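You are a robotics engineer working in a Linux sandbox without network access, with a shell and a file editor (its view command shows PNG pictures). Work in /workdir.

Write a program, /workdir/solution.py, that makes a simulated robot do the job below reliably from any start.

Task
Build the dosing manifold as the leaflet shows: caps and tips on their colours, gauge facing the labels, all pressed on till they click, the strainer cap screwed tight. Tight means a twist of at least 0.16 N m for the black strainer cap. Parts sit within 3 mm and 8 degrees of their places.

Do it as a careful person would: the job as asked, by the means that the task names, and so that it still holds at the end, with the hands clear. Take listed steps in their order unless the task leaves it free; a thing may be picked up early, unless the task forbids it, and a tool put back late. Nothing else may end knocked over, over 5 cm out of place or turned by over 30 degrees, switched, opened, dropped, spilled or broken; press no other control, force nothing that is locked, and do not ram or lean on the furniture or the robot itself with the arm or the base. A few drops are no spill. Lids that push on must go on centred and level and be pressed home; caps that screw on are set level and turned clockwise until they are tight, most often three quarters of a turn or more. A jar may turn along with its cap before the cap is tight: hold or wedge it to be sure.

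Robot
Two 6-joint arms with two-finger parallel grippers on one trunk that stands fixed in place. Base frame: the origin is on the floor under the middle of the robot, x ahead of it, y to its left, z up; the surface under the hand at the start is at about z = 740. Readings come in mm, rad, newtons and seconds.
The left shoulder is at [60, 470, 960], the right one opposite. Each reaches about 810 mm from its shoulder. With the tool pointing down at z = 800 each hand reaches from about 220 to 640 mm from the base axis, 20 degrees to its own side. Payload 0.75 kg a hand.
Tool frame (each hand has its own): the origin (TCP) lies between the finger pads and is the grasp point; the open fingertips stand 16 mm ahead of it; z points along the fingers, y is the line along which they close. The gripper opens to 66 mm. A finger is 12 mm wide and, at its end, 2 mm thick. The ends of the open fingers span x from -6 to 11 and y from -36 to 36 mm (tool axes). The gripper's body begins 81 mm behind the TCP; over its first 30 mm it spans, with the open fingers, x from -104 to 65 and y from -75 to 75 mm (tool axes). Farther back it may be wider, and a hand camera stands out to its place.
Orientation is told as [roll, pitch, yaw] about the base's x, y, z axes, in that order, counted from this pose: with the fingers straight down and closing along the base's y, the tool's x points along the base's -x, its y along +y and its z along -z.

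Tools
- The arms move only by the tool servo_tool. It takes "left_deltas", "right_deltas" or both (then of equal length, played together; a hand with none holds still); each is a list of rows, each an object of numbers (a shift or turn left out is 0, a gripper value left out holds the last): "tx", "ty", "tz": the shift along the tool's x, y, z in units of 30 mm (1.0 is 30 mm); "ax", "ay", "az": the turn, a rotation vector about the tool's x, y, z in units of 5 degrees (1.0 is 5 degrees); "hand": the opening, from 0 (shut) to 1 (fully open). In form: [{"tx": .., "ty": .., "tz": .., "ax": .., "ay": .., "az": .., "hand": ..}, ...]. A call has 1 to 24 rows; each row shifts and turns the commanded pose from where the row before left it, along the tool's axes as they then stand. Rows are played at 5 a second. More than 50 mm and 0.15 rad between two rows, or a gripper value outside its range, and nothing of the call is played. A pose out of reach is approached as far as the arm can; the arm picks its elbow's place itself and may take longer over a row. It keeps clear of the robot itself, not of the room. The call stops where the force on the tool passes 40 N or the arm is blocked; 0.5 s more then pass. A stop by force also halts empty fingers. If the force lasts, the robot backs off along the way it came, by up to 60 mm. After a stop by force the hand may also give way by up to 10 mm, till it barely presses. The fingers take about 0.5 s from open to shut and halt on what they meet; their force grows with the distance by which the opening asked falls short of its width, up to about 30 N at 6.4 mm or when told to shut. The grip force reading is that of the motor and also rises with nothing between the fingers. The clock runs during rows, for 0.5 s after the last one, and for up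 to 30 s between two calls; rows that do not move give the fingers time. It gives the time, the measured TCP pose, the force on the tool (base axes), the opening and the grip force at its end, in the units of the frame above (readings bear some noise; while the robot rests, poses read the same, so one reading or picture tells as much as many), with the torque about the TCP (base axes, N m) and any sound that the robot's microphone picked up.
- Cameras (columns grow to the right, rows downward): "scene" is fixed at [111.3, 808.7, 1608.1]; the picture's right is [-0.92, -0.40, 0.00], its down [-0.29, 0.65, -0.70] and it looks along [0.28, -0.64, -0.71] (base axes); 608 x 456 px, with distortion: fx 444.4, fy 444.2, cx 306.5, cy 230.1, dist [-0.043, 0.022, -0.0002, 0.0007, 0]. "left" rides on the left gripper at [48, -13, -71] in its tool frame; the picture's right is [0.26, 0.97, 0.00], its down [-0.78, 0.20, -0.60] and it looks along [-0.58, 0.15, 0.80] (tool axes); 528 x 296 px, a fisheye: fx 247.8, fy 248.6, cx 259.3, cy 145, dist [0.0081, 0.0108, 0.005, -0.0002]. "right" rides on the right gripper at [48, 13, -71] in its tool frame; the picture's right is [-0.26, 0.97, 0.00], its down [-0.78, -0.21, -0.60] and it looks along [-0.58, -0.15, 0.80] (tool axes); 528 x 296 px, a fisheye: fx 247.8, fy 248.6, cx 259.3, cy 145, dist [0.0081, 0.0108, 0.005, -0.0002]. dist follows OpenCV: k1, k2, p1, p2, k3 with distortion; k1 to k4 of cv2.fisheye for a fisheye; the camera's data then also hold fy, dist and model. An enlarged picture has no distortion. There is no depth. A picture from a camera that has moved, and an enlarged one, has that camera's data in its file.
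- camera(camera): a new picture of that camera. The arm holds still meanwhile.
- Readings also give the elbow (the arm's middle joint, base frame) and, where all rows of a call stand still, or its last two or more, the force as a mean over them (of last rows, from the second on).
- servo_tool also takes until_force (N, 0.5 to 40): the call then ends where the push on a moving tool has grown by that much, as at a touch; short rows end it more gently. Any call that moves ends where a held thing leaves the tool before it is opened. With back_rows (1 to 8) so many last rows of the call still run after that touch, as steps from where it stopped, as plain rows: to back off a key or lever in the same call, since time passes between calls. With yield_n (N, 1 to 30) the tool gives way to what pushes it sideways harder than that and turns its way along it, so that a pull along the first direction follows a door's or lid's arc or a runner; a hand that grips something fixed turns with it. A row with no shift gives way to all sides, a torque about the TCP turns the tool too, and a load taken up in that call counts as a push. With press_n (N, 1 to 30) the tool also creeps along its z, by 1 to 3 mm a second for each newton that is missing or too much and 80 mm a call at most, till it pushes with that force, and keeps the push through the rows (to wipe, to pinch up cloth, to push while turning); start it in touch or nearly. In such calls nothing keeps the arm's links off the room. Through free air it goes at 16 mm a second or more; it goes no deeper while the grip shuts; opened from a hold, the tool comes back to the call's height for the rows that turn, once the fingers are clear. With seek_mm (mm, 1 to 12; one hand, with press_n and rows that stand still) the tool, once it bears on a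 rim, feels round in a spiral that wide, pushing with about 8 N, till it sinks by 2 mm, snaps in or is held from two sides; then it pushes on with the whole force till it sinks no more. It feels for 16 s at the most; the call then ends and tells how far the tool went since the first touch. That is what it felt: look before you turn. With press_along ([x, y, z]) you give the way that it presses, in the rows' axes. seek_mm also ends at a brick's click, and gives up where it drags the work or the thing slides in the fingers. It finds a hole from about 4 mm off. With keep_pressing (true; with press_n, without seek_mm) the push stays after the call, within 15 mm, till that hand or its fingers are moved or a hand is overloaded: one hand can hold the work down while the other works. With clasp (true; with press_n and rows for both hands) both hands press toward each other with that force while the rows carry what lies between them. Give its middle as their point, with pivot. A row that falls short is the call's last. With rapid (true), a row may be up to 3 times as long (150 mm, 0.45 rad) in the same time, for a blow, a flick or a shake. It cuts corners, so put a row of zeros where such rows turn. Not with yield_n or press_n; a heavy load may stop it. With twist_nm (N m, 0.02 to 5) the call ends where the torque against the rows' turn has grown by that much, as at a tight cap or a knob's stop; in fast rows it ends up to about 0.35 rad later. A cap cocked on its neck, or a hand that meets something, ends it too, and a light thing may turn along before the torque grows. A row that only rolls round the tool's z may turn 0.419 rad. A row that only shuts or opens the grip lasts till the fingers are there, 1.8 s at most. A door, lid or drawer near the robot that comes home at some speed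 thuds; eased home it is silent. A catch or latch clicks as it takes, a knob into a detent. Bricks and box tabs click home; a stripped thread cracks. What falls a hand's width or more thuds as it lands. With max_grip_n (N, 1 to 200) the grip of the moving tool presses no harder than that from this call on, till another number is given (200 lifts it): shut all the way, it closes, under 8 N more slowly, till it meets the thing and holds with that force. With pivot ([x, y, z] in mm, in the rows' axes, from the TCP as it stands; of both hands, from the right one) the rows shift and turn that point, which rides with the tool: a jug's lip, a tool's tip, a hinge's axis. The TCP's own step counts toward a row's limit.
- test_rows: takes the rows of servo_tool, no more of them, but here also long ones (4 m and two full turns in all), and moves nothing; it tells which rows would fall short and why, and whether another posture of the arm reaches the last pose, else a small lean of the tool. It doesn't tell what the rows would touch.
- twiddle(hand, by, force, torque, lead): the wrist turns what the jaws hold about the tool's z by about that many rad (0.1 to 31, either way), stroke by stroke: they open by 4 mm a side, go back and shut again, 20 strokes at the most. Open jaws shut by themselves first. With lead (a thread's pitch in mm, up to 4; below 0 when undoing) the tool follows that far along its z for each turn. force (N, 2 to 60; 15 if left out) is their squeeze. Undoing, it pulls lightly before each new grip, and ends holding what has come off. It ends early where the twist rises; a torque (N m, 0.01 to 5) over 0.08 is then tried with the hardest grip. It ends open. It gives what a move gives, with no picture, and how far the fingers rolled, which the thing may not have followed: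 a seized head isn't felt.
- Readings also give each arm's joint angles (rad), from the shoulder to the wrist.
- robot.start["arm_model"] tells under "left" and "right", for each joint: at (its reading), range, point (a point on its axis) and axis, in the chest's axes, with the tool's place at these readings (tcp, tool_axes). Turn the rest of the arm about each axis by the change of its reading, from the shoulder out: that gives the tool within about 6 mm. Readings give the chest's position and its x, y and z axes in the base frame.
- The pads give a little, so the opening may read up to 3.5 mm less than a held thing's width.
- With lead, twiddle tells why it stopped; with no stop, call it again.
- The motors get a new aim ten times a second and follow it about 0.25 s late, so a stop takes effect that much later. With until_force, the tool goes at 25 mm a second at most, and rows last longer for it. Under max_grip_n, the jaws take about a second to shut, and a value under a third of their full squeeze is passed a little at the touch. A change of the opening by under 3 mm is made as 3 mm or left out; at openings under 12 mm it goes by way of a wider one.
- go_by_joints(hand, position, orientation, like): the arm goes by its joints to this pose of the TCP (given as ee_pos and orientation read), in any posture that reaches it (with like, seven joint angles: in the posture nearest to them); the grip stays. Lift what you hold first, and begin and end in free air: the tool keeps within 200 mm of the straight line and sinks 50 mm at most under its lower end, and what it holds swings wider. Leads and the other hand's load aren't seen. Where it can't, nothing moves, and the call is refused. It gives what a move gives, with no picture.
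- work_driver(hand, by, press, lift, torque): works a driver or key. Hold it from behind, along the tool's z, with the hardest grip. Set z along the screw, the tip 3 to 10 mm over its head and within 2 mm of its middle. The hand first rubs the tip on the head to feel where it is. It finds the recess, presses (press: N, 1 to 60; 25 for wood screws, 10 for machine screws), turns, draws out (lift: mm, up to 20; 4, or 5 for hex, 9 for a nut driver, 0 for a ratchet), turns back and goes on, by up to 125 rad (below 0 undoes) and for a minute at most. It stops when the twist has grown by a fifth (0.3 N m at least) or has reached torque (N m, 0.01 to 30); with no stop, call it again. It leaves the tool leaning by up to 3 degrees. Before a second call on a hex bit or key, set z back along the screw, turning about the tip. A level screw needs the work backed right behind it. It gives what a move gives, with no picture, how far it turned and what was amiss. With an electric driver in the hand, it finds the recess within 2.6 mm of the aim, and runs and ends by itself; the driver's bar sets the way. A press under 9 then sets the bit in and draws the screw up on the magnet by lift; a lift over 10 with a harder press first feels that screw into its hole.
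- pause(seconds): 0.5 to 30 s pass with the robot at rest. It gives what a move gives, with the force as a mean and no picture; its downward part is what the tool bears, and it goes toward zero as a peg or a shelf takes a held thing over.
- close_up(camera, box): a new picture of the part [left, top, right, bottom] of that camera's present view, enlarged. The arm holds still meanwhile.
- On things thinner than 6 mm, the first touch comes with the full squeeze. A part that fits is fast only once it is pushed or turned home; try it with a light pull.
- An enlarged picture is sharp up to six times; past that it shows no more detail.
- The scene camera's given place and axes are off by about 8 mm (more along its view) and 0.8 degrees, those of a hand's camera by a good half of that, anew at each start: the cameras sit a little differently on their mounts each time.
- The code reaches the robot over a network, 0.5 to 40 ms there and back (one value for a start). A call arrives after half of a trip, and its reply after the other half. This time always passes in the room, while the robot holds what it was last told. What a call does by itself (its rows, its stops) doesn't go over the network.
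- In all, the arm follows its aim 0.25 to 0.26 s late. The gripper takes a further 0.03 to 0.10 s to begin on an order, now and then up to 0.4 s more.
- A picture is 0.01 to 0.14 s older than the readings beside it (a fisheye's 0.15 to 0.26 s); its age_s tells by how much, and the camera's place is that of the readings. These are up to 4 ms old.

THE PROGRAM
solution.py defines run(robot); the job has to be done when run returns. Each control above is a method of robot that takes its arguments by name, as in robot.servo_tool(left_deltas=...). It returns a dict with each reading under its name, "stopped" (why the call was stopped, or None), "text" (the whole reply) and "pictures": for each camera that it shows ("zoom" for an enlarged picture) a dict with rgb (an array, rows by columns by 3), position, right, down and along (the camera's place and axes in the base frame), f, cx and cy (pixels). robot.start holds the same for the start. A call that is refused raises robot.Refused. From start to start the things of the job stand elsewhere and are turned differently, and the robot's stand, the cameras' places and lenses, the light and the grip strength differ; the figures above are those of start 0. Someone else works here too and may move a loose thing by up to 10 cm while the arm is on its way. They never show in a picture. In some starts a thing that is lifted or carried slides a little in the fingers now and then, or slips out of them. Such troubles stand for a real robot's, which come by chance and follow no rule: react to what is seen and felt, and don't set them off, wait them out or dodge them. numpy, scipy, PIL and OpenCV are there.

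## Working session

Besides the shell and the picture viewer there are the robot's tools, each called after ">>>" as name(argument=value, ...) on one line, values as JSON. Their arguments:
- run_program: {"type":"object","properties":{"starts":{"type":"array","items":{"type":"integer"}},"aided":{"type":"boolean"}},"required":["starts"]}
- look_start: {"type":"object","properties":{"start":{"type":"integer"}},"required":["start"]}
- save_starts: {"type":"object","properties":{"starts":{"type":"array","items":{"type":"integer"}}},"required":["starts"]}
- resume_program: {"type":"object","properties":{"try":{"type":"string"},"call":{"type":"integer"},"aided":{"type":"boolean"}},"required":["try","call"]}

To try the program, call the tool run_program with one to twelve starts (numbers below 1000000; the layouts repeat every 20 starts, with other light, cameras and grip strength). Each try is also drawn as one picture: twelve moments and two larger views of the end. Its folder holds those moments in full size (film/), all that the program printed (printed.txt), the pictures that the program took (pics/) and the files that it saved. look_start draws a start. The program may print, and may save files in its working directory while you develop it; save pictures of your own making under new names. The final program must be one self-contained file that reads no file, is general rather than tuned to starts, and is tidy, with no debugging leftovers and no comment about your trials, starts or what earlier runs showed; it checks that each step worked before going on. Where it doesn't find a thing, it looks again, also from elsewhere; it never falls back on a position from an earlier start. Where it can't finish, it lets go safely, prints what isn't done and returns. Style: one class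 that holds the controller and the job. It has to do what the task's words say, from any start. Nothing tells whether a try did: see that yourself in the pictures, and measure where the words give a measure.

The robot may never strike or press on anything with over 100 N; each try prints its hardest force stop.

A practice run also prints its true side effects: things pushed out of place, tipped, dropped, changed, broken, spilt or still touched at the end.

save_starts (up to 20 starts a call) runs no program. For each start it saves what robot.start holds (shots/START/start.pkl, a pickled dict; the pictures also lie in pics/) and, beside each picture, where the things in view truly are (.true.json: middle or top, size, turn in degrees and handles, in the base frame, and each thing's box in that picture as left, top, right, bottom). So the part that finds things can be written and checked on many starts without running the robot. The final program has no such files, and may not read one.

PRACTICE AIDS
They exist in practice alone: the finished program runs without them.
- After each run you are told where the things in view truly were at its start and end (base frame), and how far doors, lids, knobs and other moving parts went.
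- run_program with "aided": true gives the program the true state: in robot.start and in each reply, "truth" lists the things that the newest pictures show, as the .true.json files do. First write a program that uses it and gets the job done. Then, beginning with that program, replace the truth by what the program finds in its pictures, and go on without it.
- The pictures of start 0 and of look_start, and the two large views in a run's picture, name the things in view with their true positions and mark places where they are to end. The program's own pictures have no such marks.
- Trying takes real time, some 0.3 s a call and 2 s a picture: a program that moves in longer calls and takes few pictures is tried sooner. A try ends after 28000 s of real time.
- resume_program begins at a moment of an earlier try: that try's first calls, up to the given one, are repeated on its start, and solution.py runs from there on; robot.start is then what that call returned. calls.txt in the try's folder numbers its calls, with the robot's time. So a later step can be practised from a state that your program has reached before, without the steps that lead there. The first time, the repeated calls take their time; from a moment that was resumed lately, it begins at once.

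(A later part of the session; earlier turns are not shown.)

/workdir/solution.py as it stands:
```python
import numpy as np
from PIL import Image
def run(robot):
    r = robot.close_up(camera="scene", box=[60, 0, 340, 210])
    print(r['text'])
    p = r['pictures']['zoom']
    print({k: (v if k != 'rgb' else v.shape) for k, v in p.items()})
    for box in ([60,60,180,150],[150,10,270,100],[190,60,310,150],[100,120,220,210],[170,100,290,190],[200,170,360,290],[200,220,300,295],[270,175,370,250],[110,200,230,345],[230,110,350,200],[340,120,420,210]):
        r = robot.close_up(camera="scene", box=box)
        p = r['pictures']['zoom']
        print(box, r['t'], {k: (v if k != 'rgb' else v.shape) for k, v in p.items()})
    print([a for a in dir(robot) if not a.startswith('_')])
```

>>> run_program(starts=[5], aided=true)

```text
start 5: the program crashed; ended at 0 s after 2 calls; force stops 0; side effects: none; picture: runs/003_start5/film.png
truly, at the start (base frame, mm): white venturi insert middle [615.0, 205.0, 766.0], turned -90.0 degrees; white venturi insert middle [615.0, 140.0, 766.0], turned -90.0 degrees; white venturi insert middle [615.0, -270.0, 766.0], turned -90.0 degrees; white venturi insert middle [615.0, -335.0, 766.0], turned -90.0 degrees; steel mesh strainer middle [625.0, 60.0, 766.0], turned -90.0 degrees; red valve cap middle [450.0, -275.0, 770.0], turned -90.0 degrees; red metering tip middle [525.0, 220.0, 763.0], turned -90.0 degrees; yellow valve cap middle [450.0, 145.0, 770.0], turned -90.0 degrees; yellow metering tip middle [525.0, -350.0, 763.0], turned -90.0 degrees; blue valve cap middle [450.0, -350.0, 770.0], turned -90.0 degrees; blue metering tip middle [525.0, 150.0, 763.0], turned -90.0 degrees; green valve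 cap middle [450.0, 220.0, 770.0], turned -90.0 degrees; green metering tip middle [525.0, -280.0, 763.0], turned -90.0 degrees; black strainer cap middle [625.0, -65.0, 769.0], turned -90.0 degrees; pressure gauge middle [625.0, -185.0, 784.0], turned -90.0 degrees; orange towel middle [542.0, -520.0, 763.0], its own corners [[518.0, -564.0, 743.0], [651.0, -635.0, 751.0], [655.0, -569.0, 765.0], [405.0, -508.0, 743.0]], 26% lying open
truly, at the end (base frame, mm): white venturi insert middle [615.0, 205.0, 766.0], turned -90.0 degrees; white venturi insert middle [615.0, 140.0, 766.0], turned -90.0 degrees; white venturi insert middle [615.0, -270.0, 766.0], turned -90.0 degrees; white venturi insert middle [615.0, -335.0, 766.0], turned -90.0 degrees; steel mesh strainer middle [625.0, 60.0, 766.0], turned -90.0 degrees; red valve cap middle [450.0, -275.0, 770.0], turned -90.0 degrees; red metering tip middle [525.0, 220.0, 763.0], turned -90.0 degrees; yellow valve cap middle [450.0, 145.0, 770.0], turned -90.0 degrees; yellow metering tip middle [525.0, -350.0, 763.0], turned -90.0 degrees; blue valve cap middle [450.0, -350.0, 770.0], turned -90.0 degrees; blue metering tip middle [525.0, 150.0, 763.0], turned -90.0 degrees; green valve cap middle [450.0, 220.0, 770.0], turned -90.0 degrees; green metering tip middle [525.0, -280.0, 763.0], turned -90.0 degrees; black strainer cap middle [625.0, -65.0, 769.0], turned -90.0 degrees; pressure gauge middle [625.0, -185.0, 784.0], turned -90.0 degrees; orange towel middle [542.0, -520.0, 763.0], its own corners [[518.0, -564.0, 743.0], [651.0, -635.0, 751.0], [655.0, -569.0, 765.0], [405.0, -508.0, 743.0]], 26% lying open
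2.13 times; it has an f, cx and cy of its own
{'position': array([ 227.3,   72.1, 1912.8]), 'right': array([-0.5961, -0.8029,  0.    ]), 'down': array([-0.7764,  0.5764, -0.2551]), 'along': array([ 0.2048, -0.152 , -0.9669]), 'f': 1121.0, 'cx': 534.5, 'cy': 497.2, 'age_s': 0.078, 'rgb': (454, 608, 3)}
Traceback (most recent call last):
  File "solution.py", line 11, in run
    print(box, r['t'], {k: (v if k != 'rgb' else v.shape) for k, v in p.items()})
               ~^^^^^
KeyError: 't'
```

```bash
cd /workdir; sed -i "s/print(box, r\['t'\], /print(box, list(r), r['text'], /" solution.py
```

```text
(no output)
```

>>> run_program(starts=[5], aided=true)

```text
start 5: the program ran to its end; ended at 0 s after 12 calls; force stops 0; side effects: none; picture: runs/004_start5/film.png
truly, at the start (base frame, mm): white venturi insert middle [615.0, 205.0, 766.0], turned -90.0 degrees; white venturi insert middle [615.0, 140.0, 766.0], turned -90.0 degrees; white venturi insert middle [615.0, -270.0, 766.0], turned -90.0 degrees; white venturi insert middle [615.0, -335.0, 766.0], turned -90.0 degrees; steel mesh strainer middle [625.0, 60.0, 766.0], turned -90.0 degrees; red valve cap middle [450.0, -275.0, 770.0], turned -90.0 degrees; red metering tip middle [525.0, 220.0, 763.0], turned -90.0 degrees; yellow valve cap middle [450.0, 145.0, 770.0], turned -90.0 degrees; yellow metering tip middle [525.0, -350.0, 763.0], turned -90.0 degrees; blue valve cap middle [450.0, -350.0, 770.0], turned -90.0 degrees; blue metering tip middle [525.0, 150.0, 763.0], turned -90.0 degrees; green valve cap middle [450.0, 220.0, 770.0], turned -90.0 degrees; green metering tip middle [525.0, -280.0, 763.0], turned -90.0 degrees; black strainer cap middle [625.0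, -65.0, 769.0], turned -90.0 degrees; pressure gauge middle [625.0, -185.0, 784.0], turned -90.0 degrees; orange towel middle [542.0, -520.0, 763.0], its own corners [[518.0, -564.0, 743.0], [651.0, -635.0, 751.0], [655.0, -569.0, 765.0], [405.0, -508.0, 743.0]], 26% lying open
truly, at the end (base frame, mm): white venturi insert middle [615.0, 205.0, 766.0], turned -90.0 degrees; white venturi insert middle [615.0, 140.0, 766.0], turned -90.0 degrees; white venturi insert middle [615.0, -270.0, 766.0], turned -90.0 degrees; white venturi insert middle [615.0, -335.0, 766.0], turned -90.0 degrees; steel mesh strainer middle [625.0, 60.0, 766.0], turned -90.0 degrees; red valve cap middle [450.0, -275.0, 770.0], turned -90.0 degrees; red metering tip middle [525.0, 220.0, 763.0], turned -90.0 degrees; yellow valve cap middle [450.0, 145.0, 770.0], turned -90.0 degrees; yellow metering tip middle [525.0, -350.0, 763.0], turned -90.0 degrees; blue valve cap middle [450.0, -350.0, 770.0], turned -90.0 degrees; blue metering tip middle [525.0, 150.0, 763.0], turned -90.0 degrees; green valve cap middle [450.0, 220.0, 770.0], turned -90.0 degrees; green metering tip middle [525.0, -280.0, 763.0], turned -90.0 degrees; black strainer cap middle [625.0, -65.0, 769.0], turned -90.0 degrees; pressure gauge middle [625.0, -185.0, 784.0], turned -90.0 degrees; orange towel middle [542.0, -520.0, 763.0], its own corners [[518.0, -564.0, 743.0], [651.0, -635.0, 751.0], [655.0, -569.0, 765.0], [405.0, -508.0, 743.0]], 26% lying open
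0, 170, 360, 290] ['stopped', 'text', '3.77 times; it has an f, cx and cy of its own', 'truth', 'pictures'] 3.77 times; it has an f, cx and cy of its own {'position': array([ 227.3,   72.1, 1912.8]), 'right': array([-0.5961, -0.8029,  0.    ]), 'down': array([-0.7764,  0.5764, -0.2551]), 'along': array([ 0.2048, -0.152 , -0.9669]), 'f': 1988.2, 'cx': 404.4, 'cy': 227.4, 'age_s': 0.111, 'rgb': (454, 608, 3)}
[200, 220, 300, 295] ['stopped', 'text', '6.03 times; it has an f, cx and cy of its own', 'truth', 'pictures'] 6.03 times; it has an f, cx and cy of its own {'position': array([ 227.3,   72.1, 1912.8]), 'right': array([-0.5961, -0.8029,  0.    ]), 'down': array([-0.7764,  0.5764, -0.2551]), 'along': array([ 0.2048, -0.152 , -0.9669]), 'f': 3178.6, 'cx': 646.0, 'cy': 61.2, 'age_s': 0.055, 'rgb': (454, 608, 3)}
[270, 175, 370, 250] ['stopped', 'text', '6.05 times; it has an f, cx and cy of its own', 'truth', 'pictures'] 6.05 times; it has an f, cx and cy of its own {'position': array([ 227.3,   72.1, 1912.8]), 'right': array([-0.5961, -0.8029,  0.    ]), 'down': array([-0.7764,  0.5764, -0.2551]), 'along': array([ 0.2048, -0.152 , -0.9669]), 'f': 3189.0, 'cx': 222.1, 'cy': 333.8, 'age_s': 0.075, 'rgb': (454, 608, 3)}
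[110, 200, 230, 345] ['stopped', 'text', '3.11 times; it has an f, cx and cy of its own', 'truth', 'pictures'] 3.11 times; it has an f, cx and cy of its own {'position': array([ 227.3,   72.1, 1912.8]), 'right': array([-0.5961, -0.8029,  0.    ]), 'down': array([-0.7764,  0.5764, -0.2551]), 'along': array([ 0.2048, -0.152 , -0.9669]), 'f': 1636.9, 'cx': 730.9, 'cy': 94.1, 'age_s': 0.085, 'rgb': (454, 608, 3)}
[230, 110, 350, 200] ['stopped', 'text', '5.03 times; it has an f, cx and cy of its own', 'truth', 'pictures'] 5.03 times; it has an f, cx and cy of its own {'position': array([ 227.3,   72.1, 1912.8]), 'right': array([-0.5961, -0.8029,  0.    ]), 'down': array([-0.7764,  0.5764, -0.2551]), 'along': array([ 0.2048, -0.152 , -0.9669]), 'f': 2647.4, 'cx': 387.3, 'cy': 605.7, 'age_s': 0.105, 'rgb': (454, 608, 3)}
[340, 120, 420, 210] ['stopped', 'text', '5.03 times; it has an f, cx and cy of its own', 'truth', 'pictures'] 5.03 times; it has an f, cx and cy of its own {'position': array([ 227.3,   72.1, 1912.8]), 'right': array([-0.5961, -0.8029,  0.    ]), 'down': array([-0.7764,  0.5764, -0.2551]), 'along': array([ 0.2048, -0.152 , -0.9669]), 'f': 2647.4, 'cx': -66.5, 'cy': 555.6, 'age_s': 0.058, 'rgb': (454, 608, 3)}
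['Refused', 'start']
```

```bash
cd /workdir; ls runs/004_start5 runs/004_start5/pics; cat runs/004_start5/calls.txt; cat > /workdir/sheet.py <<'EOF'
import sys
from PIL import Image
def sheet(files,out,cols=2,scale=1.0):
    ims=[Image.open(f).convert('RGB') if isinstance(f,str) else Image.fromarray(f) for f in files]
    if scale!=1: ims=[i.resize((int(i.width*scale),int(i.height*scale)),Image.LANCZOS) for i in ims]
    w=max(i.width for i in ims);h=max(i.height for i in ims)
    rows=(len(ims)+cols-1)//cols
    W=Image.new('RGB',(w*cols,h*rows))
    for k,i in enumerate(ims): W.paste(i,(w*(k%cols),h*(k//cols)))
    W.save(out)
if __name__=='__main__':
    sheet(sys.argv[4:],sys.argv[1],int(sys.argv[2]),float(sys.argv[3]))
EOF
f=$(ls runs/004_start5/pics/*zoom*.png); python3 sheet.py /tmp/a.png 3 1 $(echo $f | cut -d' ' -f1-6);  python3 sheet.py /tmp/b.png 3 1 $(echo $f | cut -d' ' -f7-12)
```

```text
runs/004_start5:
calls.txt
film
film.png
pics
printed.txt
solution.py

runs/004_start5/pics:
000_left.json
000_left.png
000_right.json
000_right.png
000_scene.json
000_scene.png
001_zoom.json
001_zoom.png
002_zoom.json
002_zoom.png
003_zoom.json
003_zoom.png
004_zoom.json
004_zoom.png
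005_zoom.json
005_zoom.png
006_zoom.json
006_zoom.png
007_zoom.json
007_zoom.png
008_zoom.json
008_zoom.png
009_zoom.json
009_zoom.png
010_zoom.json
010_zoom.png
011_zoom.json
011_zoom.png
012_zoom.json
012_zoom.png
1 0.0 s close_up
2 0.0 s close_up
3 0.1 s close_up
4 0.1 s close_up
5 0.1 s close_up
6 0.1 s close_up
7 0.1 s close_up
8 0.1 s close_up
9 0.2 s close_up
10 0.2 s close_up
11 0.2 s close_up
12 0.2 s close_up
```

View /tmp/a.png

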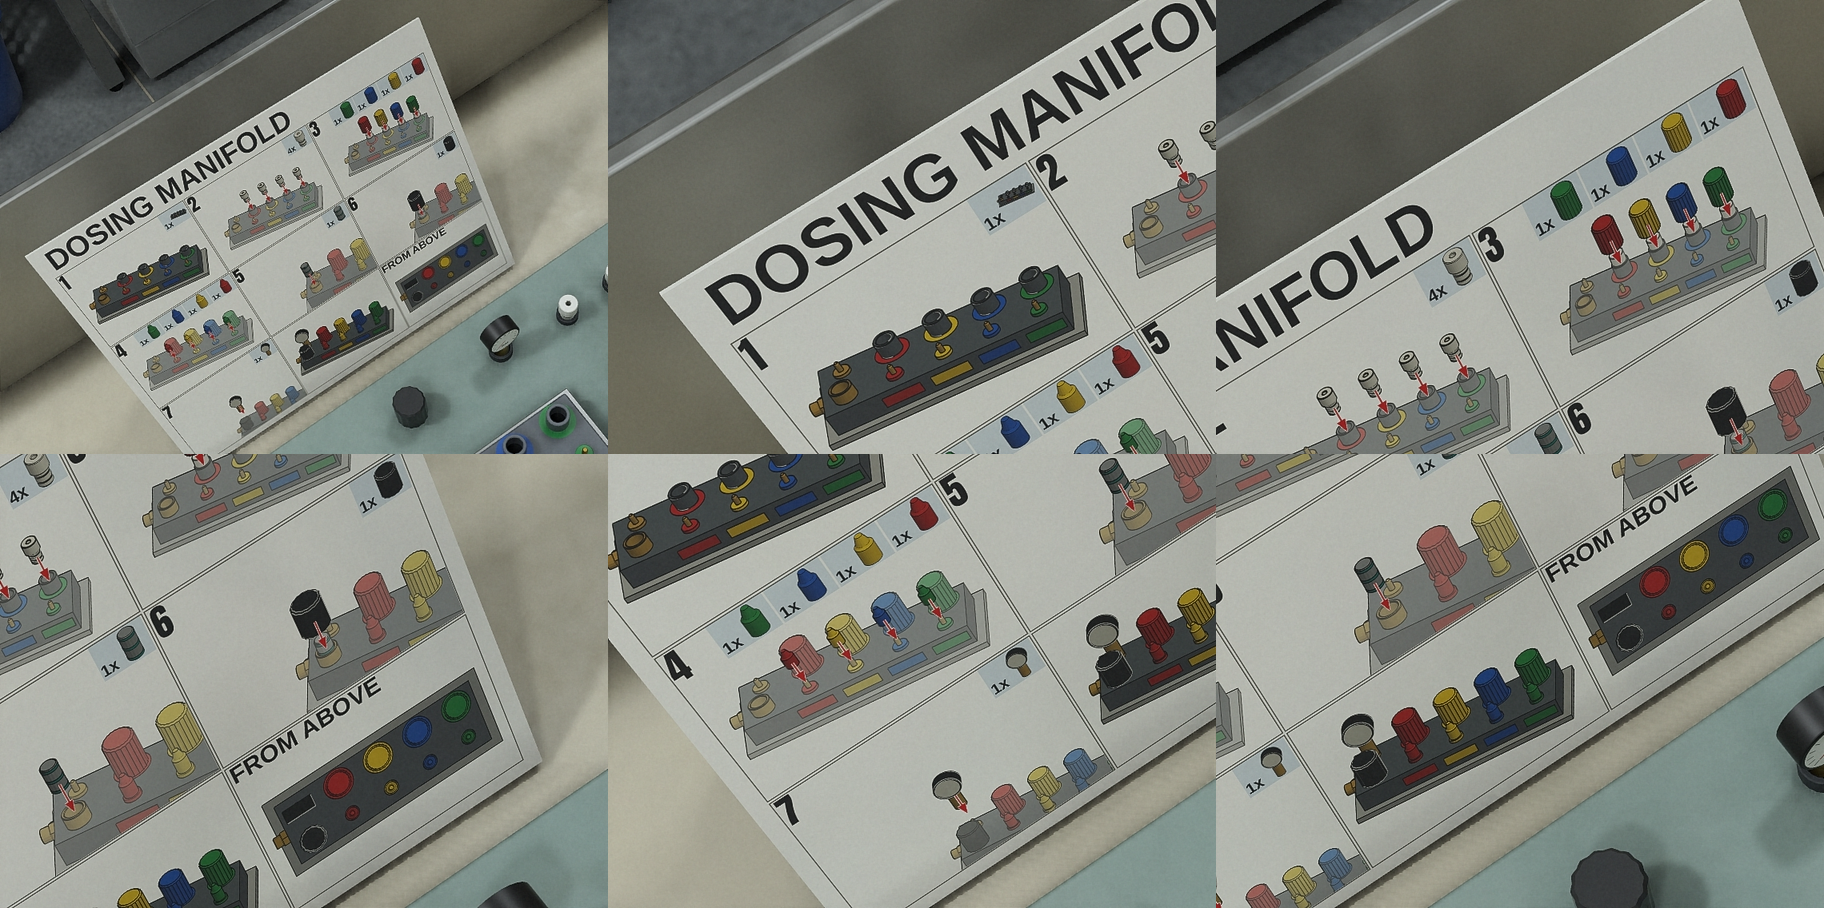

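View /tmp/b.png

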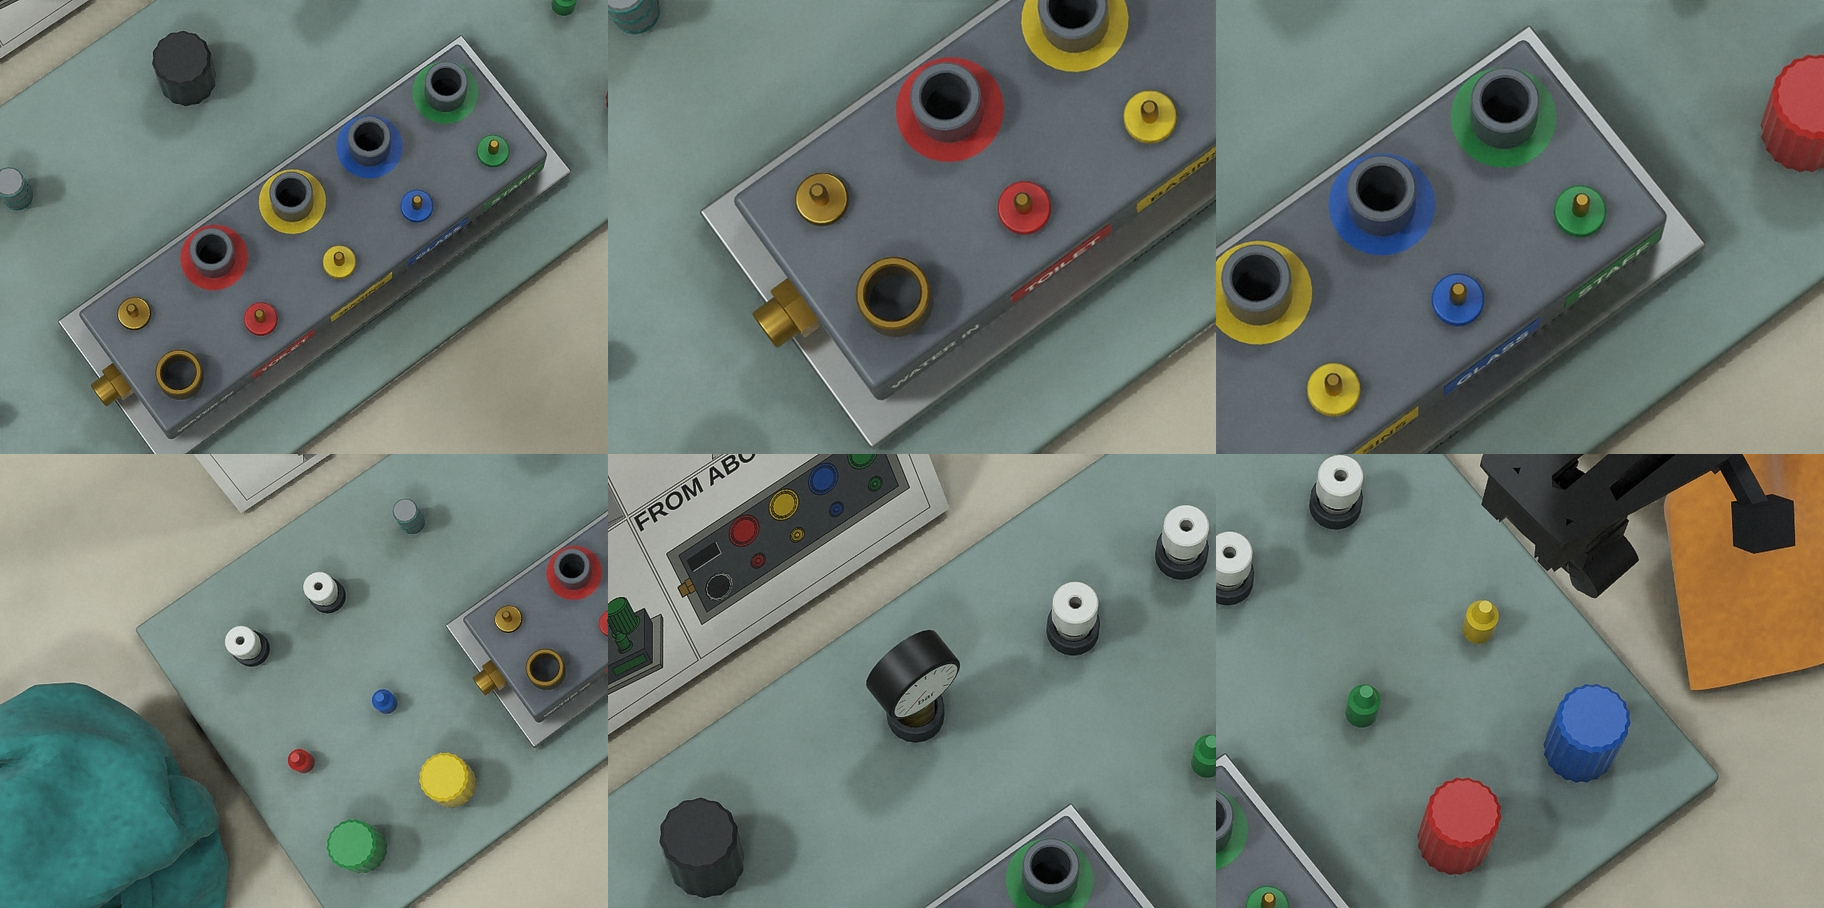

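```bash
cd /workdir; cat > solution.py <<'EOF'
import numpy as np, time, os
def run(robot):
    print(os.getcwd(), os.listdir('.'))
    def mv(rows, **k):
        t=time.time()
        r = robot.servo_tool(right_deltas=rows, **k)
        print(rows[0], len(rows), k, '->', r['t'], r['right_ee_pos'], r['right_orientation'], r['right_contact_force'], r['stopped'], list(r.get('pictures',{})), 'real %.2f'%(time.time()-t))
        return r
    print(robot.start['right_ee_pos'])
    r = mv([{"tz":1.0}]); print(r['text']); print(list(r))
    mv([{}]); mv([{}]*3)
    r = robot.pause(seconds=1); print(r['text'])
    for i in range(6): mv([{"tx":-1/30}])
    for i in range(6): mv([{"tx":1/30}])
    for i in range(6): mv([{"ty":1/30}])
    for i in range(6): mv([{"ty":-1/30}])
    for i in range(6): mv([{"tz":1/30}])
    for i in range(8): mv([{"tz":-1/30}])
    t=time.time(); r = robot.camera(camera='right'); print(r['text'], list(r), time.time()-t)
    t=time.time(); r = robot.close_up(camera='right', box=[200,100,330,190]); print(r['text'], list(r), time.time()-t, r['pictures']['zoom']['rgb'].shape, {k:v for k,v in r['pictures']['zoom'].items() if k!='rgb'})
    t=time.time(); r = robot.close_up(camera='right', box=[0,0,528,296]); print(r['text'], list(r), time.time()-t, r['pictures']['zoom']['rgb'].shape, {k:v for k,v in r['pictures']['zoom'].items() if k!='rgb'})
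    t=time.time(); r = robot.close_up(camera='right', box=[400,0,500,100]); print(r['text'], list(r), time.time()-t, r['pictures']['zoom']['rgb'].shape, {k:v for k,v in r['pictures']['zoom'].items() if k!='rgb'})
    r = robot.test_rows(right_deltas=[{"tx":-10}]); print(r)
EOF
```

```text
(no output)
```

>>> run_program(starts=[5])

```text
start 5: the program ran to its end; ended at 32 s after 47 calls; force stops 0; side effects: none; picture: runs/005_start5/film.png
truly, at the start (base frame, mm): white venturi insert middle [615.0, 205.0, 766.0], turned -90.0 degrees; white venturi insert middle [615.0, 140.0, 766.0], turned -90.0 degrees; white venturi insert middle [615.0, -270.0, 766.0], turned -90.0 degrees; white venturi insert middle [615.0, -335.0, 766.0], turned -90.0 degrees; steel mesh strainer middle [625.0, 60.0, 766.0], turned -90.0 degrees; red valve cap middle [450.0, -275.0, 770.0], turned -90.0 degrees; red metering tip middle [525.0, 220.0, 763.0], turned -90.0 degrees; yellow valve cap middle [450.0, 145.0, 770.0], turned -90.0 degrees; yellow metering tip middle [525.0, -350.0, 763.0], turned -90.0 degrees; blue valve cap middle [450.0, -350.0, 770.0], turned -90.0 degrees; blue metering tip middle [525.0, 150.0, 763.0], turned -90.0 degrees; green valve cap middle [450.0, 220.0, 770.0], turned -90.0 degrees; green metering tip middle [525.0, -280.0, 763.0], turned -90.0 degrees; black strainer cap middle [625.0, -65.0, 769.0], turned -90.0 degrees; pressure gauge middle [625.0, -185.0, 784.0], turned -90.0 degrees; orange towel middle [542.0, -520.0, 763.0], its own corners [[518.0, -564.0, 743.0], [651.0, -635.0, 751.0], [655.0, -569.0, 765.0], [405.0, -508.0, 743.0]], 26% lying open
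truly, at the end (base frame, mm): white venturi insert middle [615.0, 205.0, 766.0], turned -90.0 degrees; white venturi insert middle [615.0, 140.0, 766.0], turned -90.0 degrees; white venturi insert middle [615.0, -270.0, 766.0], turned -90.0 degrees; white venturi insert middle [615.0, -335.0, 766.0], turned -90.0 degrees; steel mesh strainer middle [625.0, 60.0, 766.0], turned -90.0 degrees; red valve cap middle [450.0, -275.0, 770.0], turned -90.0 degrees; red metering tip middle [525.0, 220.0, 763.0], turned -90.0 degrees; yellow valve cap middle [450.0, 145.0, 770.0], turned -90.0 degrees; yellow metering tip middle [525.0, -350.0, 763.0], turned -90.0 degrees; blue valve cap middle [450.0, -350.0, 770.0], turned -90.0 degrees; blue metering tip middle [525.0, 150.0, 763.0], turned -90.0 degrees; green valve cap middle [450.0, 220.0, 770.0], turned -90.0 degrees; green metering tip middle [525.0, -280.0, 763.0], turned -90.0 degrees; black strainer cap middle [625.0, -65.0, 769.0], turned -90.0 degrees; pressure gauge middle [625.0, -185.0, 784.0], turned -90.0 degrees; orange towel middle [542.0, -520.0, 763.0], its own corners [[518.0, -564.0, 743.0], [651.0, -635.0, 751.0], [655.0, -569.0, 765.0], [405.0, -508.0, 743.0]], 26% lying open
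15, 0.002] [7.5, 2.6, 4.1] None [] real 0.53
{'tz': -0.03333333333333333} 1 {} -> 27.5 [459.9, -329.1, 987.0] [-0.005, 0.015, 0.002] [0.7, 0.3, -0.9] None [] real 0.54
{'tz': -0.03333333333333333} 1 {} -> 28.2 [459.9, -329.1, 987.1] [-0.005, 0.015, 0.002] [0.5, 0.1, -2.0] None [] real 0.53
{'tz': -0.03333333333333333} 1 {} -> 28.9 [459.3, -329.3, 987.1] [-0.005, 0.019, 0.002] [1.3, 1.0, -2.2] None [] real 0.52
{'tz': -0.03333333333333333} 1 {} -> 29.7 [458.6, -329.5, 987.6] [-0.007, 0.023, 0.002] [-0.9, 0.2, -5.3] None [] real 0.51
{'tz': -0.03333333333333333} 1 {} -> 30.4 [458.6, -329.5, 987.7] [-0.007, 0.023, 0.002] [-0.4, 0.4, -3.5] None [] real 0.57
{'tz': -0.03333333333333333} 1 {} -> 31.1 [458.1, -329.7, 987.9] [-0.007, 0.024, 0.002] [0.2, 0.4, -5.5] None [] real 0.76
{'tz': -0.03333333333333333} 1 {} -> 31.8 [458.4, -329.7, 989.1] [-0.007, 0.024, 0.002] [-2.9, -1.2, -5.2] None [] real 0.51
taken ['stopped', 'text', 'taken', 'pictures'] 0.6409549713134766
3.93 times; it has an f, cx and cy of its own ['stopped', 'text', '3.93 times; it has an f, cx and cy of its own', 'pictures'] 0.5144884586334229 (528, 528, 3) {'position': array([ 411.3, -315.9, 1061.9]), 'right': array([ 0.2531,  0.9673, -0.0132]), 'down': array([ 0.7914, -0.1992,  0.5781]), 'along': array([ 0.5565, -0.1568, -0.8159]), 'f': 972.8, 'cx': 239.7, 'cy': 263.8, 'age_s': 0.193}
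0.50 times; it has an f, cx and cy of its own ['stopped', 'text', '0.50 times; it has an f, cx and cy of its own', 'pictures'] 0.5201997756958008 (528, 528, 3) {'position': array([ 411.3, -315.9, 1061.9]), 'right': array([ 0.2531,  0.9673, -0.0132]), 'down': array([ 0.7913, -0.1992,  0.5781]), 'along': array([ 0.5565, -0.1567, -0.8159]), 'f': 123.1, 'cx': 263.8, 'cy': 263.8, 'age_s': 0.213}
2.08 times; it has an f, cx and cy of its own ['stopped', 'text', '2.08 times; it has an f, cx and cy of its own', 'pictures'] 0.532414436340332 (528, 528, 3) {'position': array([ 411.3, -315.9, 1062. ]), 'right': array([ 0.2531,  0.9673, -0.0132]), 'down': array([ 0.7913, -0.1992,  0.5781]), 'along': array([ 0.5565, -0.1567, -0.8159]), 'f': 514.7, 'cx': -330.8, 'cy': 574.3, 'age_s': 0.223}
{'stopped': None, 'text': 'right hand would fall short: row 1 (row 1: the arm is stretched; short by 162.0 mm and 0.0 rad; no clear posture reaches the last pose from here)', 'right hand would fall short': 'row 1 (row 1: the arm is stretched; short by 162.0 mm and 0.0 rad; no clear posture reaches the last pose from here)', 'pictures': {}}
```

```bash
cd /workdir; cat $(ls -d runs/* | tail -1)/printed.txt
```

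```text
/workdir/runs/005_start5 ['.link', 'solution.py', 'printed.txt', 'pics']
[459.6, -329.7, 1022.5]
{'tz': 1.0} 1 {} -> 1.3 [459.0, -329.7, 996.9] [-0.001, 0.005, 0.003] [0.8, 0.1, 4.0] None [] real 0.97
t: 1.3
left_ee_pos: [364.3, 663.9, 1106.9]
left_orientation: [-0.009, 0.014, 0.005]
left_contact_force: [0.8, 0.3, 0.3]
left_ft_torque: [-0.04, 0.1, 0.01]
left_width: 65.9
left_gripper_force: 0.0
left_joint angles: [-0.567, 0.028, 0.0, 1.381, 0.0, 1.751, -0.564]
left_elbow: [117.0, 506.9, 1258.0]
right_ee_pos: [459.0, -329.7, 996.9]
right_orientation: [-0.001, 0.005, 0.003]
right_contact_force: [0.8, 0.1, 4.0]
right_ft_torque: [-0.19, 0.34, 0.01]
right_width: 65.9
right_gripper_force: 0.0
right_joint angles: [0.339, 0.232, 0.0, 1.478, 0.0, 1.438, 0.335]
right_elbow: [180.1, -428.0, 1237.8]
right joints allow a turn about the tool's z of: [2.618, -3.316]
chest position: [-0.2, -0.1, 960.0]
chest axes: [[1.0, 0.0, 0.0], [0.0, 1.0, 0.0], [0.0, 0.0, 1.0]]
['stopped', 'text', 't', 'left_ee_pos', 'left_orientation', 'left_contact_force', 'left_ft_torque', 'left_width', 'left_gripper_force', 'left_joint angles', 'left_elbow', 'right_ee_pos', 'right_orientation', 'right_contact_force', 'right_ft_torque', 'right_width', 'right_gripper_force', 'right_joint angles', 'right_elbow', "right joints allow a turn about the tool's z of", 'chest position', 'chest axes', 'pictures']
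{} 1 {} -> 2.0 [459.0, -329.7, 996.7] [-0.001, 0.005, 0.003] [-0.1, 0.3, 4.4] None [] real 0.56
{} 3 {} -> 3.1 [458.9, -329.7, 996.5] [-0.001, 0.005, 0.003] [-0.7, 0.4, 3.5] None [] real 0.82
t: 4.6
left_ee_pos: [364.3, 664.0, 1106.9]
left_orientation: [-0.009, 0.014, 0.005]
left_contact_force: [0.8, 1.0, 0.1]
left_mean force: [0.44, 0.15, 0.43]
left_ft_torque: [-0.02, 0.1, 0.01]
left_width: 65.9
left_gripper_force: 0.0
left_joint angles: [-0.567, 0.028, 0.0, 1.381, 0.0, 1.749, -0.564]
left_elbow: [117.0, 506.9, 1258.0]
right_ee_pos: [458.6, -329.8, 996.4]
right_orientation: [-0.002, 0.007, 0.002]
right_contact_force: [-0.3, 0.2, 3.9]
right_mean force: [-0.67, -0.01, 3.64]
right_ft_torque: [-0.19, 0.27, 0.02]
right_width: 65.9
right_gripper_force: 0.0
right_joint angles: [0.339, 0.232, 0.0, 1.478, 0.0, 1.438, 0.335]
right_elbow: [180.1, -428.0, 1237.8]
chest position: [-0.2, -0.1, 960.0]
chest axes: [[1.0, 0.0, 0.0], [0.0, 1.0, 0.0], [0.0, 0.0, 1.0]]
{'tx': -0.03333333333333333} 1 {} -> 5.3 [458.8, -329.8, 995.2] [-0.003, 0.009, 0.002] [-8.0, -2.3, -1.9] None [] real 0.49
{'tx': -0.03333333333333333} 1 {} -> 6.0 [459.4, -330.1, 994.3] [-0.003, 0.01, 0.004] [-10.3, -2.9, -3.1] None [] real 0.74
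{'tx': -0.03333333333333333} 1 {} -> 6.8 [460.1, -329.7, 994.0] [-0.003, 0.01, 0.004] [-10.8, -3.2, -4.4] None [] real 0.47
{'tx': -0.03333333333333333} 1 {} -> 7.5 [461.5, -329.4, 993.6] [-0.003, 0.01, 0.004] [-10.2, -3.3, -4.0] None [] real 0.46
{'tx': -0.03333333333333333} 1 {} -> 8.2 [461.9, -329.8, 993.2] [-0.003, 0.01, 0.004] [-11.9, -3.0, -4.2] None [] real 0.46
{'tx': -0.03333333333333333} 1 {} -> 8.9 [463.0, -329.2, 993.7] [-0.003, 0.01, 0.004] [-11.7, -3.8, -3.6] None [] real 0.45
{'tx': 0.03333333333333333} 1 {} -> 9.6 [463.0, -329.2, 993.7] [-0.003, 0.01, 0.004] [-11.1, -3.5, -3.7] None [] real 0.47
{'tx': 0.03333333333333333} 1 {} -> 10.3 [463.1, -329.2, 993.7] [-0.003, 0.01, 0.004] [-0.5, -0.6, 1.6] None [] real 0.48
{'tx': 0.03333333333333333} 1 {} -> 11.0 [462.5, -329.5, 992.9] [-0.003, 0.012, 0.004] [6.7, 2.5, 3.5] None [] real 0.70
{'tx': 0.03333333333333333} 1 {} -> 11.8 [462.1, -329.6, 992.4] [-0.005, 0.014, 0.003] [8.2, 2.8, 3.3] None [] real 0.46
{'tx': 0.03333333333333333} 1 {} -> 12.5 [461.5, -330.2, 991.5] [-0.006, 0.018, 0.003] [9.5, 3.4, 3.8] None [] real 0.46
{'tx': 0.03333333333333333} 1 {} -> 13.2 [460.2, -330.2, 989.5] [-0.007, 0.021, 0.004] [11.1, 4.4, 2.9] None [] real 0.47
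{'ty': 0.03333333333333333} 1 {} -> 13.9 [460.0, -329.7, 989.5] [-0.007, 0.021, 0.005] [7.8, 2.9, 2.8] None [] real 0.46
{'ty': 0.03333333333333333} 1 {} -> 14.6 [459.4, -328.7, 989.9] [-0.007, 0.021, 0.004] [3.4, 0.3, -0.5] None [] real 0.47
{'ty': 0.03333333333333333} 1 {} -> 15.3 [459.3, -327.9, 989.7] [-0.007, 0.021, 0.004] [2.3, 0.6, -0.9] None [] real 0.47
{'ty': 0.03333333333333333} 1 {} -> 16.1 [459.1, -327.4, 989.8] [-0.007, 0.021, 0.004] [-0.9, -0.1, -1.5] None [] real 0.68
{'ty': 0.03333333333333333} 1 {} -> 16.8 [458.7, -326.4, 989.9] [-0.007, 0.021, 0.004] [1.8, 0.4, -0.3] None [] real 0.47
{'ty': 0.03333333333333333} 1 {} -> 17.5 [458.5, -325.5, 990.2] [-0.007, 0.021, 0.004] [-6.7, -3.0, -4.6] None [] real 0.51
{'ty': -0.03333333333333333} 1 {} -> 18.2 [458.5, -325.4, 990.3] [-0.007, 0.019, 0.004] [-1.2, -0.2, -3.3] None [] real 0.48
{'ty': -0.03333333333333333} 1 {} -> 18.9 [458.5, -325.4, 990.4] [-0.007, 0.019, 0.004] [-0.5, -0.4, -2.1] None [] real 0.48
{'ty': -0.03333333333333333} 1 {} -> 19.6 [458.7, -325.7, 990.4] [-0.007, 0.019, 0.002] [0.2, 0.1, -1.3] None [] real 0.48
{'ty': -0.03333333333333333} 1 {} -> 20.4 [459.1, -326.8, 990.3] [-0.007, 0.019, 0.002] [4.1, 1.6, 0.1] None [] real 0.50
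{'ty': -0.03333333333333333} 1 {} -> 21.1 [459.3, -327.5, 990.5] [-0.007, 0.019, 0.002] [4.4, 1.5, -0.7] None [] real 0.70
{'ty': -0.03333333333333333} 1 {} -> 21.8 [459.8, -328.3, 990.6] [-0.007, 0.019, 0.002] [4.4, 3.0, -0.3] None [] real 0.55
{'tz': 0.03333333333333333} 1 {} -> 22.5 [459.7, -328.4, 990.5] [-0.007, 0.019, 0.002] [9.4, 3.1, 3.2] None [] real 0.52
{'tz': 0.03333333333333333} 1 {} -> 23.2 [459.3, -328.3, 989.3] [-0.007, 0.019, 0.002] [9.7, 4.1, 3.2] None [] real 0.53
{'tz': 0.03333333333333333} 1 {} -> 23.9 [459.8, -329.1, 989.0] [-0.005, 0.019, 0.002] [9.1, 3.2, 3.5] None [] real 0.54
{'tz': 0.03333333333333333} 1 {} -> 24.6 [459.4, -329.2, 987.5] [-0.005, 0.019, 0.002] [9.0, 4.2, 4.4] None [] real 0.53
{'tz': 0.03333333333333333} 1 {} -> 25.4 [459.6, -329.2, 987.5] [-0.005, 0.017, 0.002] [6.7, 2.9, 2.7] None [] real 0.54
{'tz': 0.03333333333333333} 1 {} -> 26.1 [459.9, -329.1, 987.2] [-0.005, 0.015, 0.002] [7.7, 3.0, 4.2] None [] real 0.78
{'tz': -0.03333333333333333} 1 {} -> 26.8 [459.9, -329.1, 987.1] [-0.005, 0.015, 0.002] [7.5, 2.6, 4.1] None [] real 0.53
{'tz': -0.03333333333333333} 1 {} -> 27.5 [459.9, -329.1, 987.0] [-0.005, 0.015, 0.002] [0.7, 0.3, -0.9] None [] real 0.54
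{'tz': -0.03333333333333333} 1 {} -> 28.2 [459.9, -329.1, 987.1] [-0.005, 0.015, 0.002] [0.5, 0.1, -2.0] None [] real 0.53
{'tz': -0.03333333333333333} 1 {} -> 28.9 [459.3, -329.3, 987.1] [-0.005, 0.019, 0.002] [1.3, 1.0, -2.2] None [] real 0.52
{'tz': -0.03333333333333333} 1 {} -> 29.7 [458.6, -329.5, 987.6] [-0.007, 0.023, 0.002] [-0.9, 0.2, -5.3] None [] real 0.51
{'tz': -0.03333333333333333} 1 {} -> 30.4 [458.6, -329.5, 987.7] [-0.007, 0.023, 0.002] [-0.4, 0.4, -3.5] None [] real 0.57
{'tz': -0.03333333333333333} 1 {} -> 31.1 [458.1, -329.7, 987.9] [-0.007, 0.024, 0.002] [0.2, 0.4, -5.5] None [] real 0.76
{'tz': -0.03333333333333333} 1 {} -> 31.8 [458.4, -329.7, 989.1] [-0.007, 0.024, 0.002] [-2.9, -1.2, -5.2] None [] real 0.51
taken ['stopped', 'text', 'taken', 'pictures'] 0.6409549713134766
3.93 times; it has an f, cx and cy of its own ['stopped', 'text', '3.93 times; it has an f, cx and cy of its own', 'pictures'] 0.5144884586334229 (528, 528, 3) {'position': array([ 411.3, -315.9, 1061.9]), 'right': array([ 0.2531,  0.9673, -0.0132]), 'down': array([ 0.7914, -0.1992,  0.5781]), 'along': array([ 0.5565, -0.1568, -0.8159]), 'f': 972.8, 'cx': 239.7, 'cy': 263.8, 'age_s': 0.193}
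0.50 times; it has an f, cx and cy of its own ['stopped', 'text', '0.50 times; it has an f, cx and cy of its own', 'pictures'] 0.5201997756958008 (528, 528, 3) {'position': array([ 411.3, -315.9, 1061.9]), 'right': array([ 0.2531,  0.9673, -0.0132]), 'down': array([ 0.7913, -0.1992,  0.5781]), 'along': array([ 0.5565, -0.1567, -0.8159]), 'f': 123.1, 'cx': 263.8, 'cy': 263.8, 'age_s': 0.213}
2.08 times; it has an f, cx and cy of its own ['stopped', 'text', '2.08 times; it has an f, cx and cy of its own', 'pictures'] 0.532414436340332 (528, 528, 3) {'position': array([ 411.3, -315.9, 1062. ]), 'right': array([ 0.2531,  0.9673, -0.0132]), 'down': array([ 0.7913, -0.1992,  0.5781]), 'along': array([ 0.5565, -0.1567, -0.8159]), 'f': 514.7, 'cx': -330.8, 'cy': 574.3, 'age_s': 0.223}
{'stopped': None, 'text': 'right hand would fall short: row 1 (row 1: the arm is stretched; short by 162.0 mm and 0.0 rad; no clear posture reaches the last pose from here)', 'right hand would fall short': 'row 1 (row 1: the arm is stretched; short by 162.0 mm and 0.0 rad; no clear posture reaches the last pose from here)', 'pictures': {}}
```

```bash
cd /workdir; ls runs/005_start5/pics; python3 sheet.py /tmp/a.png 2 1.5 runs/005_start5/pics/00[1-4]*.png
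```

```text
000_left.json
000_left.png
000_right.json
000_right.png
000_scene.json
000_scene.png
049_right.json
049_right.png
050_zoom.json
050_zoom.png
051_zoom.json
051_zoom.png
052_zoom.json
052_zoom.pngTraceback (most recent call last):
  File "/workdir/sheet.py", line 12, in <module>
    sheet(sys.argv[4:],sys.argv[1],int(sys.argv[2]),float(sys.argv[3]))
    ~~~~~^^^^^^^^^^^^^^^^^^^^^^^^^^^^^^^^^^^^^^^^^^^^^^^^^^^^^^^^^^^^^^
  File "/workdir/sheet.py", line 4, in sheet
    ims=[Image.open(f).convert('RGB') if isinstance(f,str) else Image.fromarray(f) for f in files]
         ~~~~~~~~~~^^^
    fp = builtins.open(filename, "rb")
FileNotFoundError: [Errno 2] No such file or directory: 'runs/005_start5/pics/00[1-4]*.png'
```

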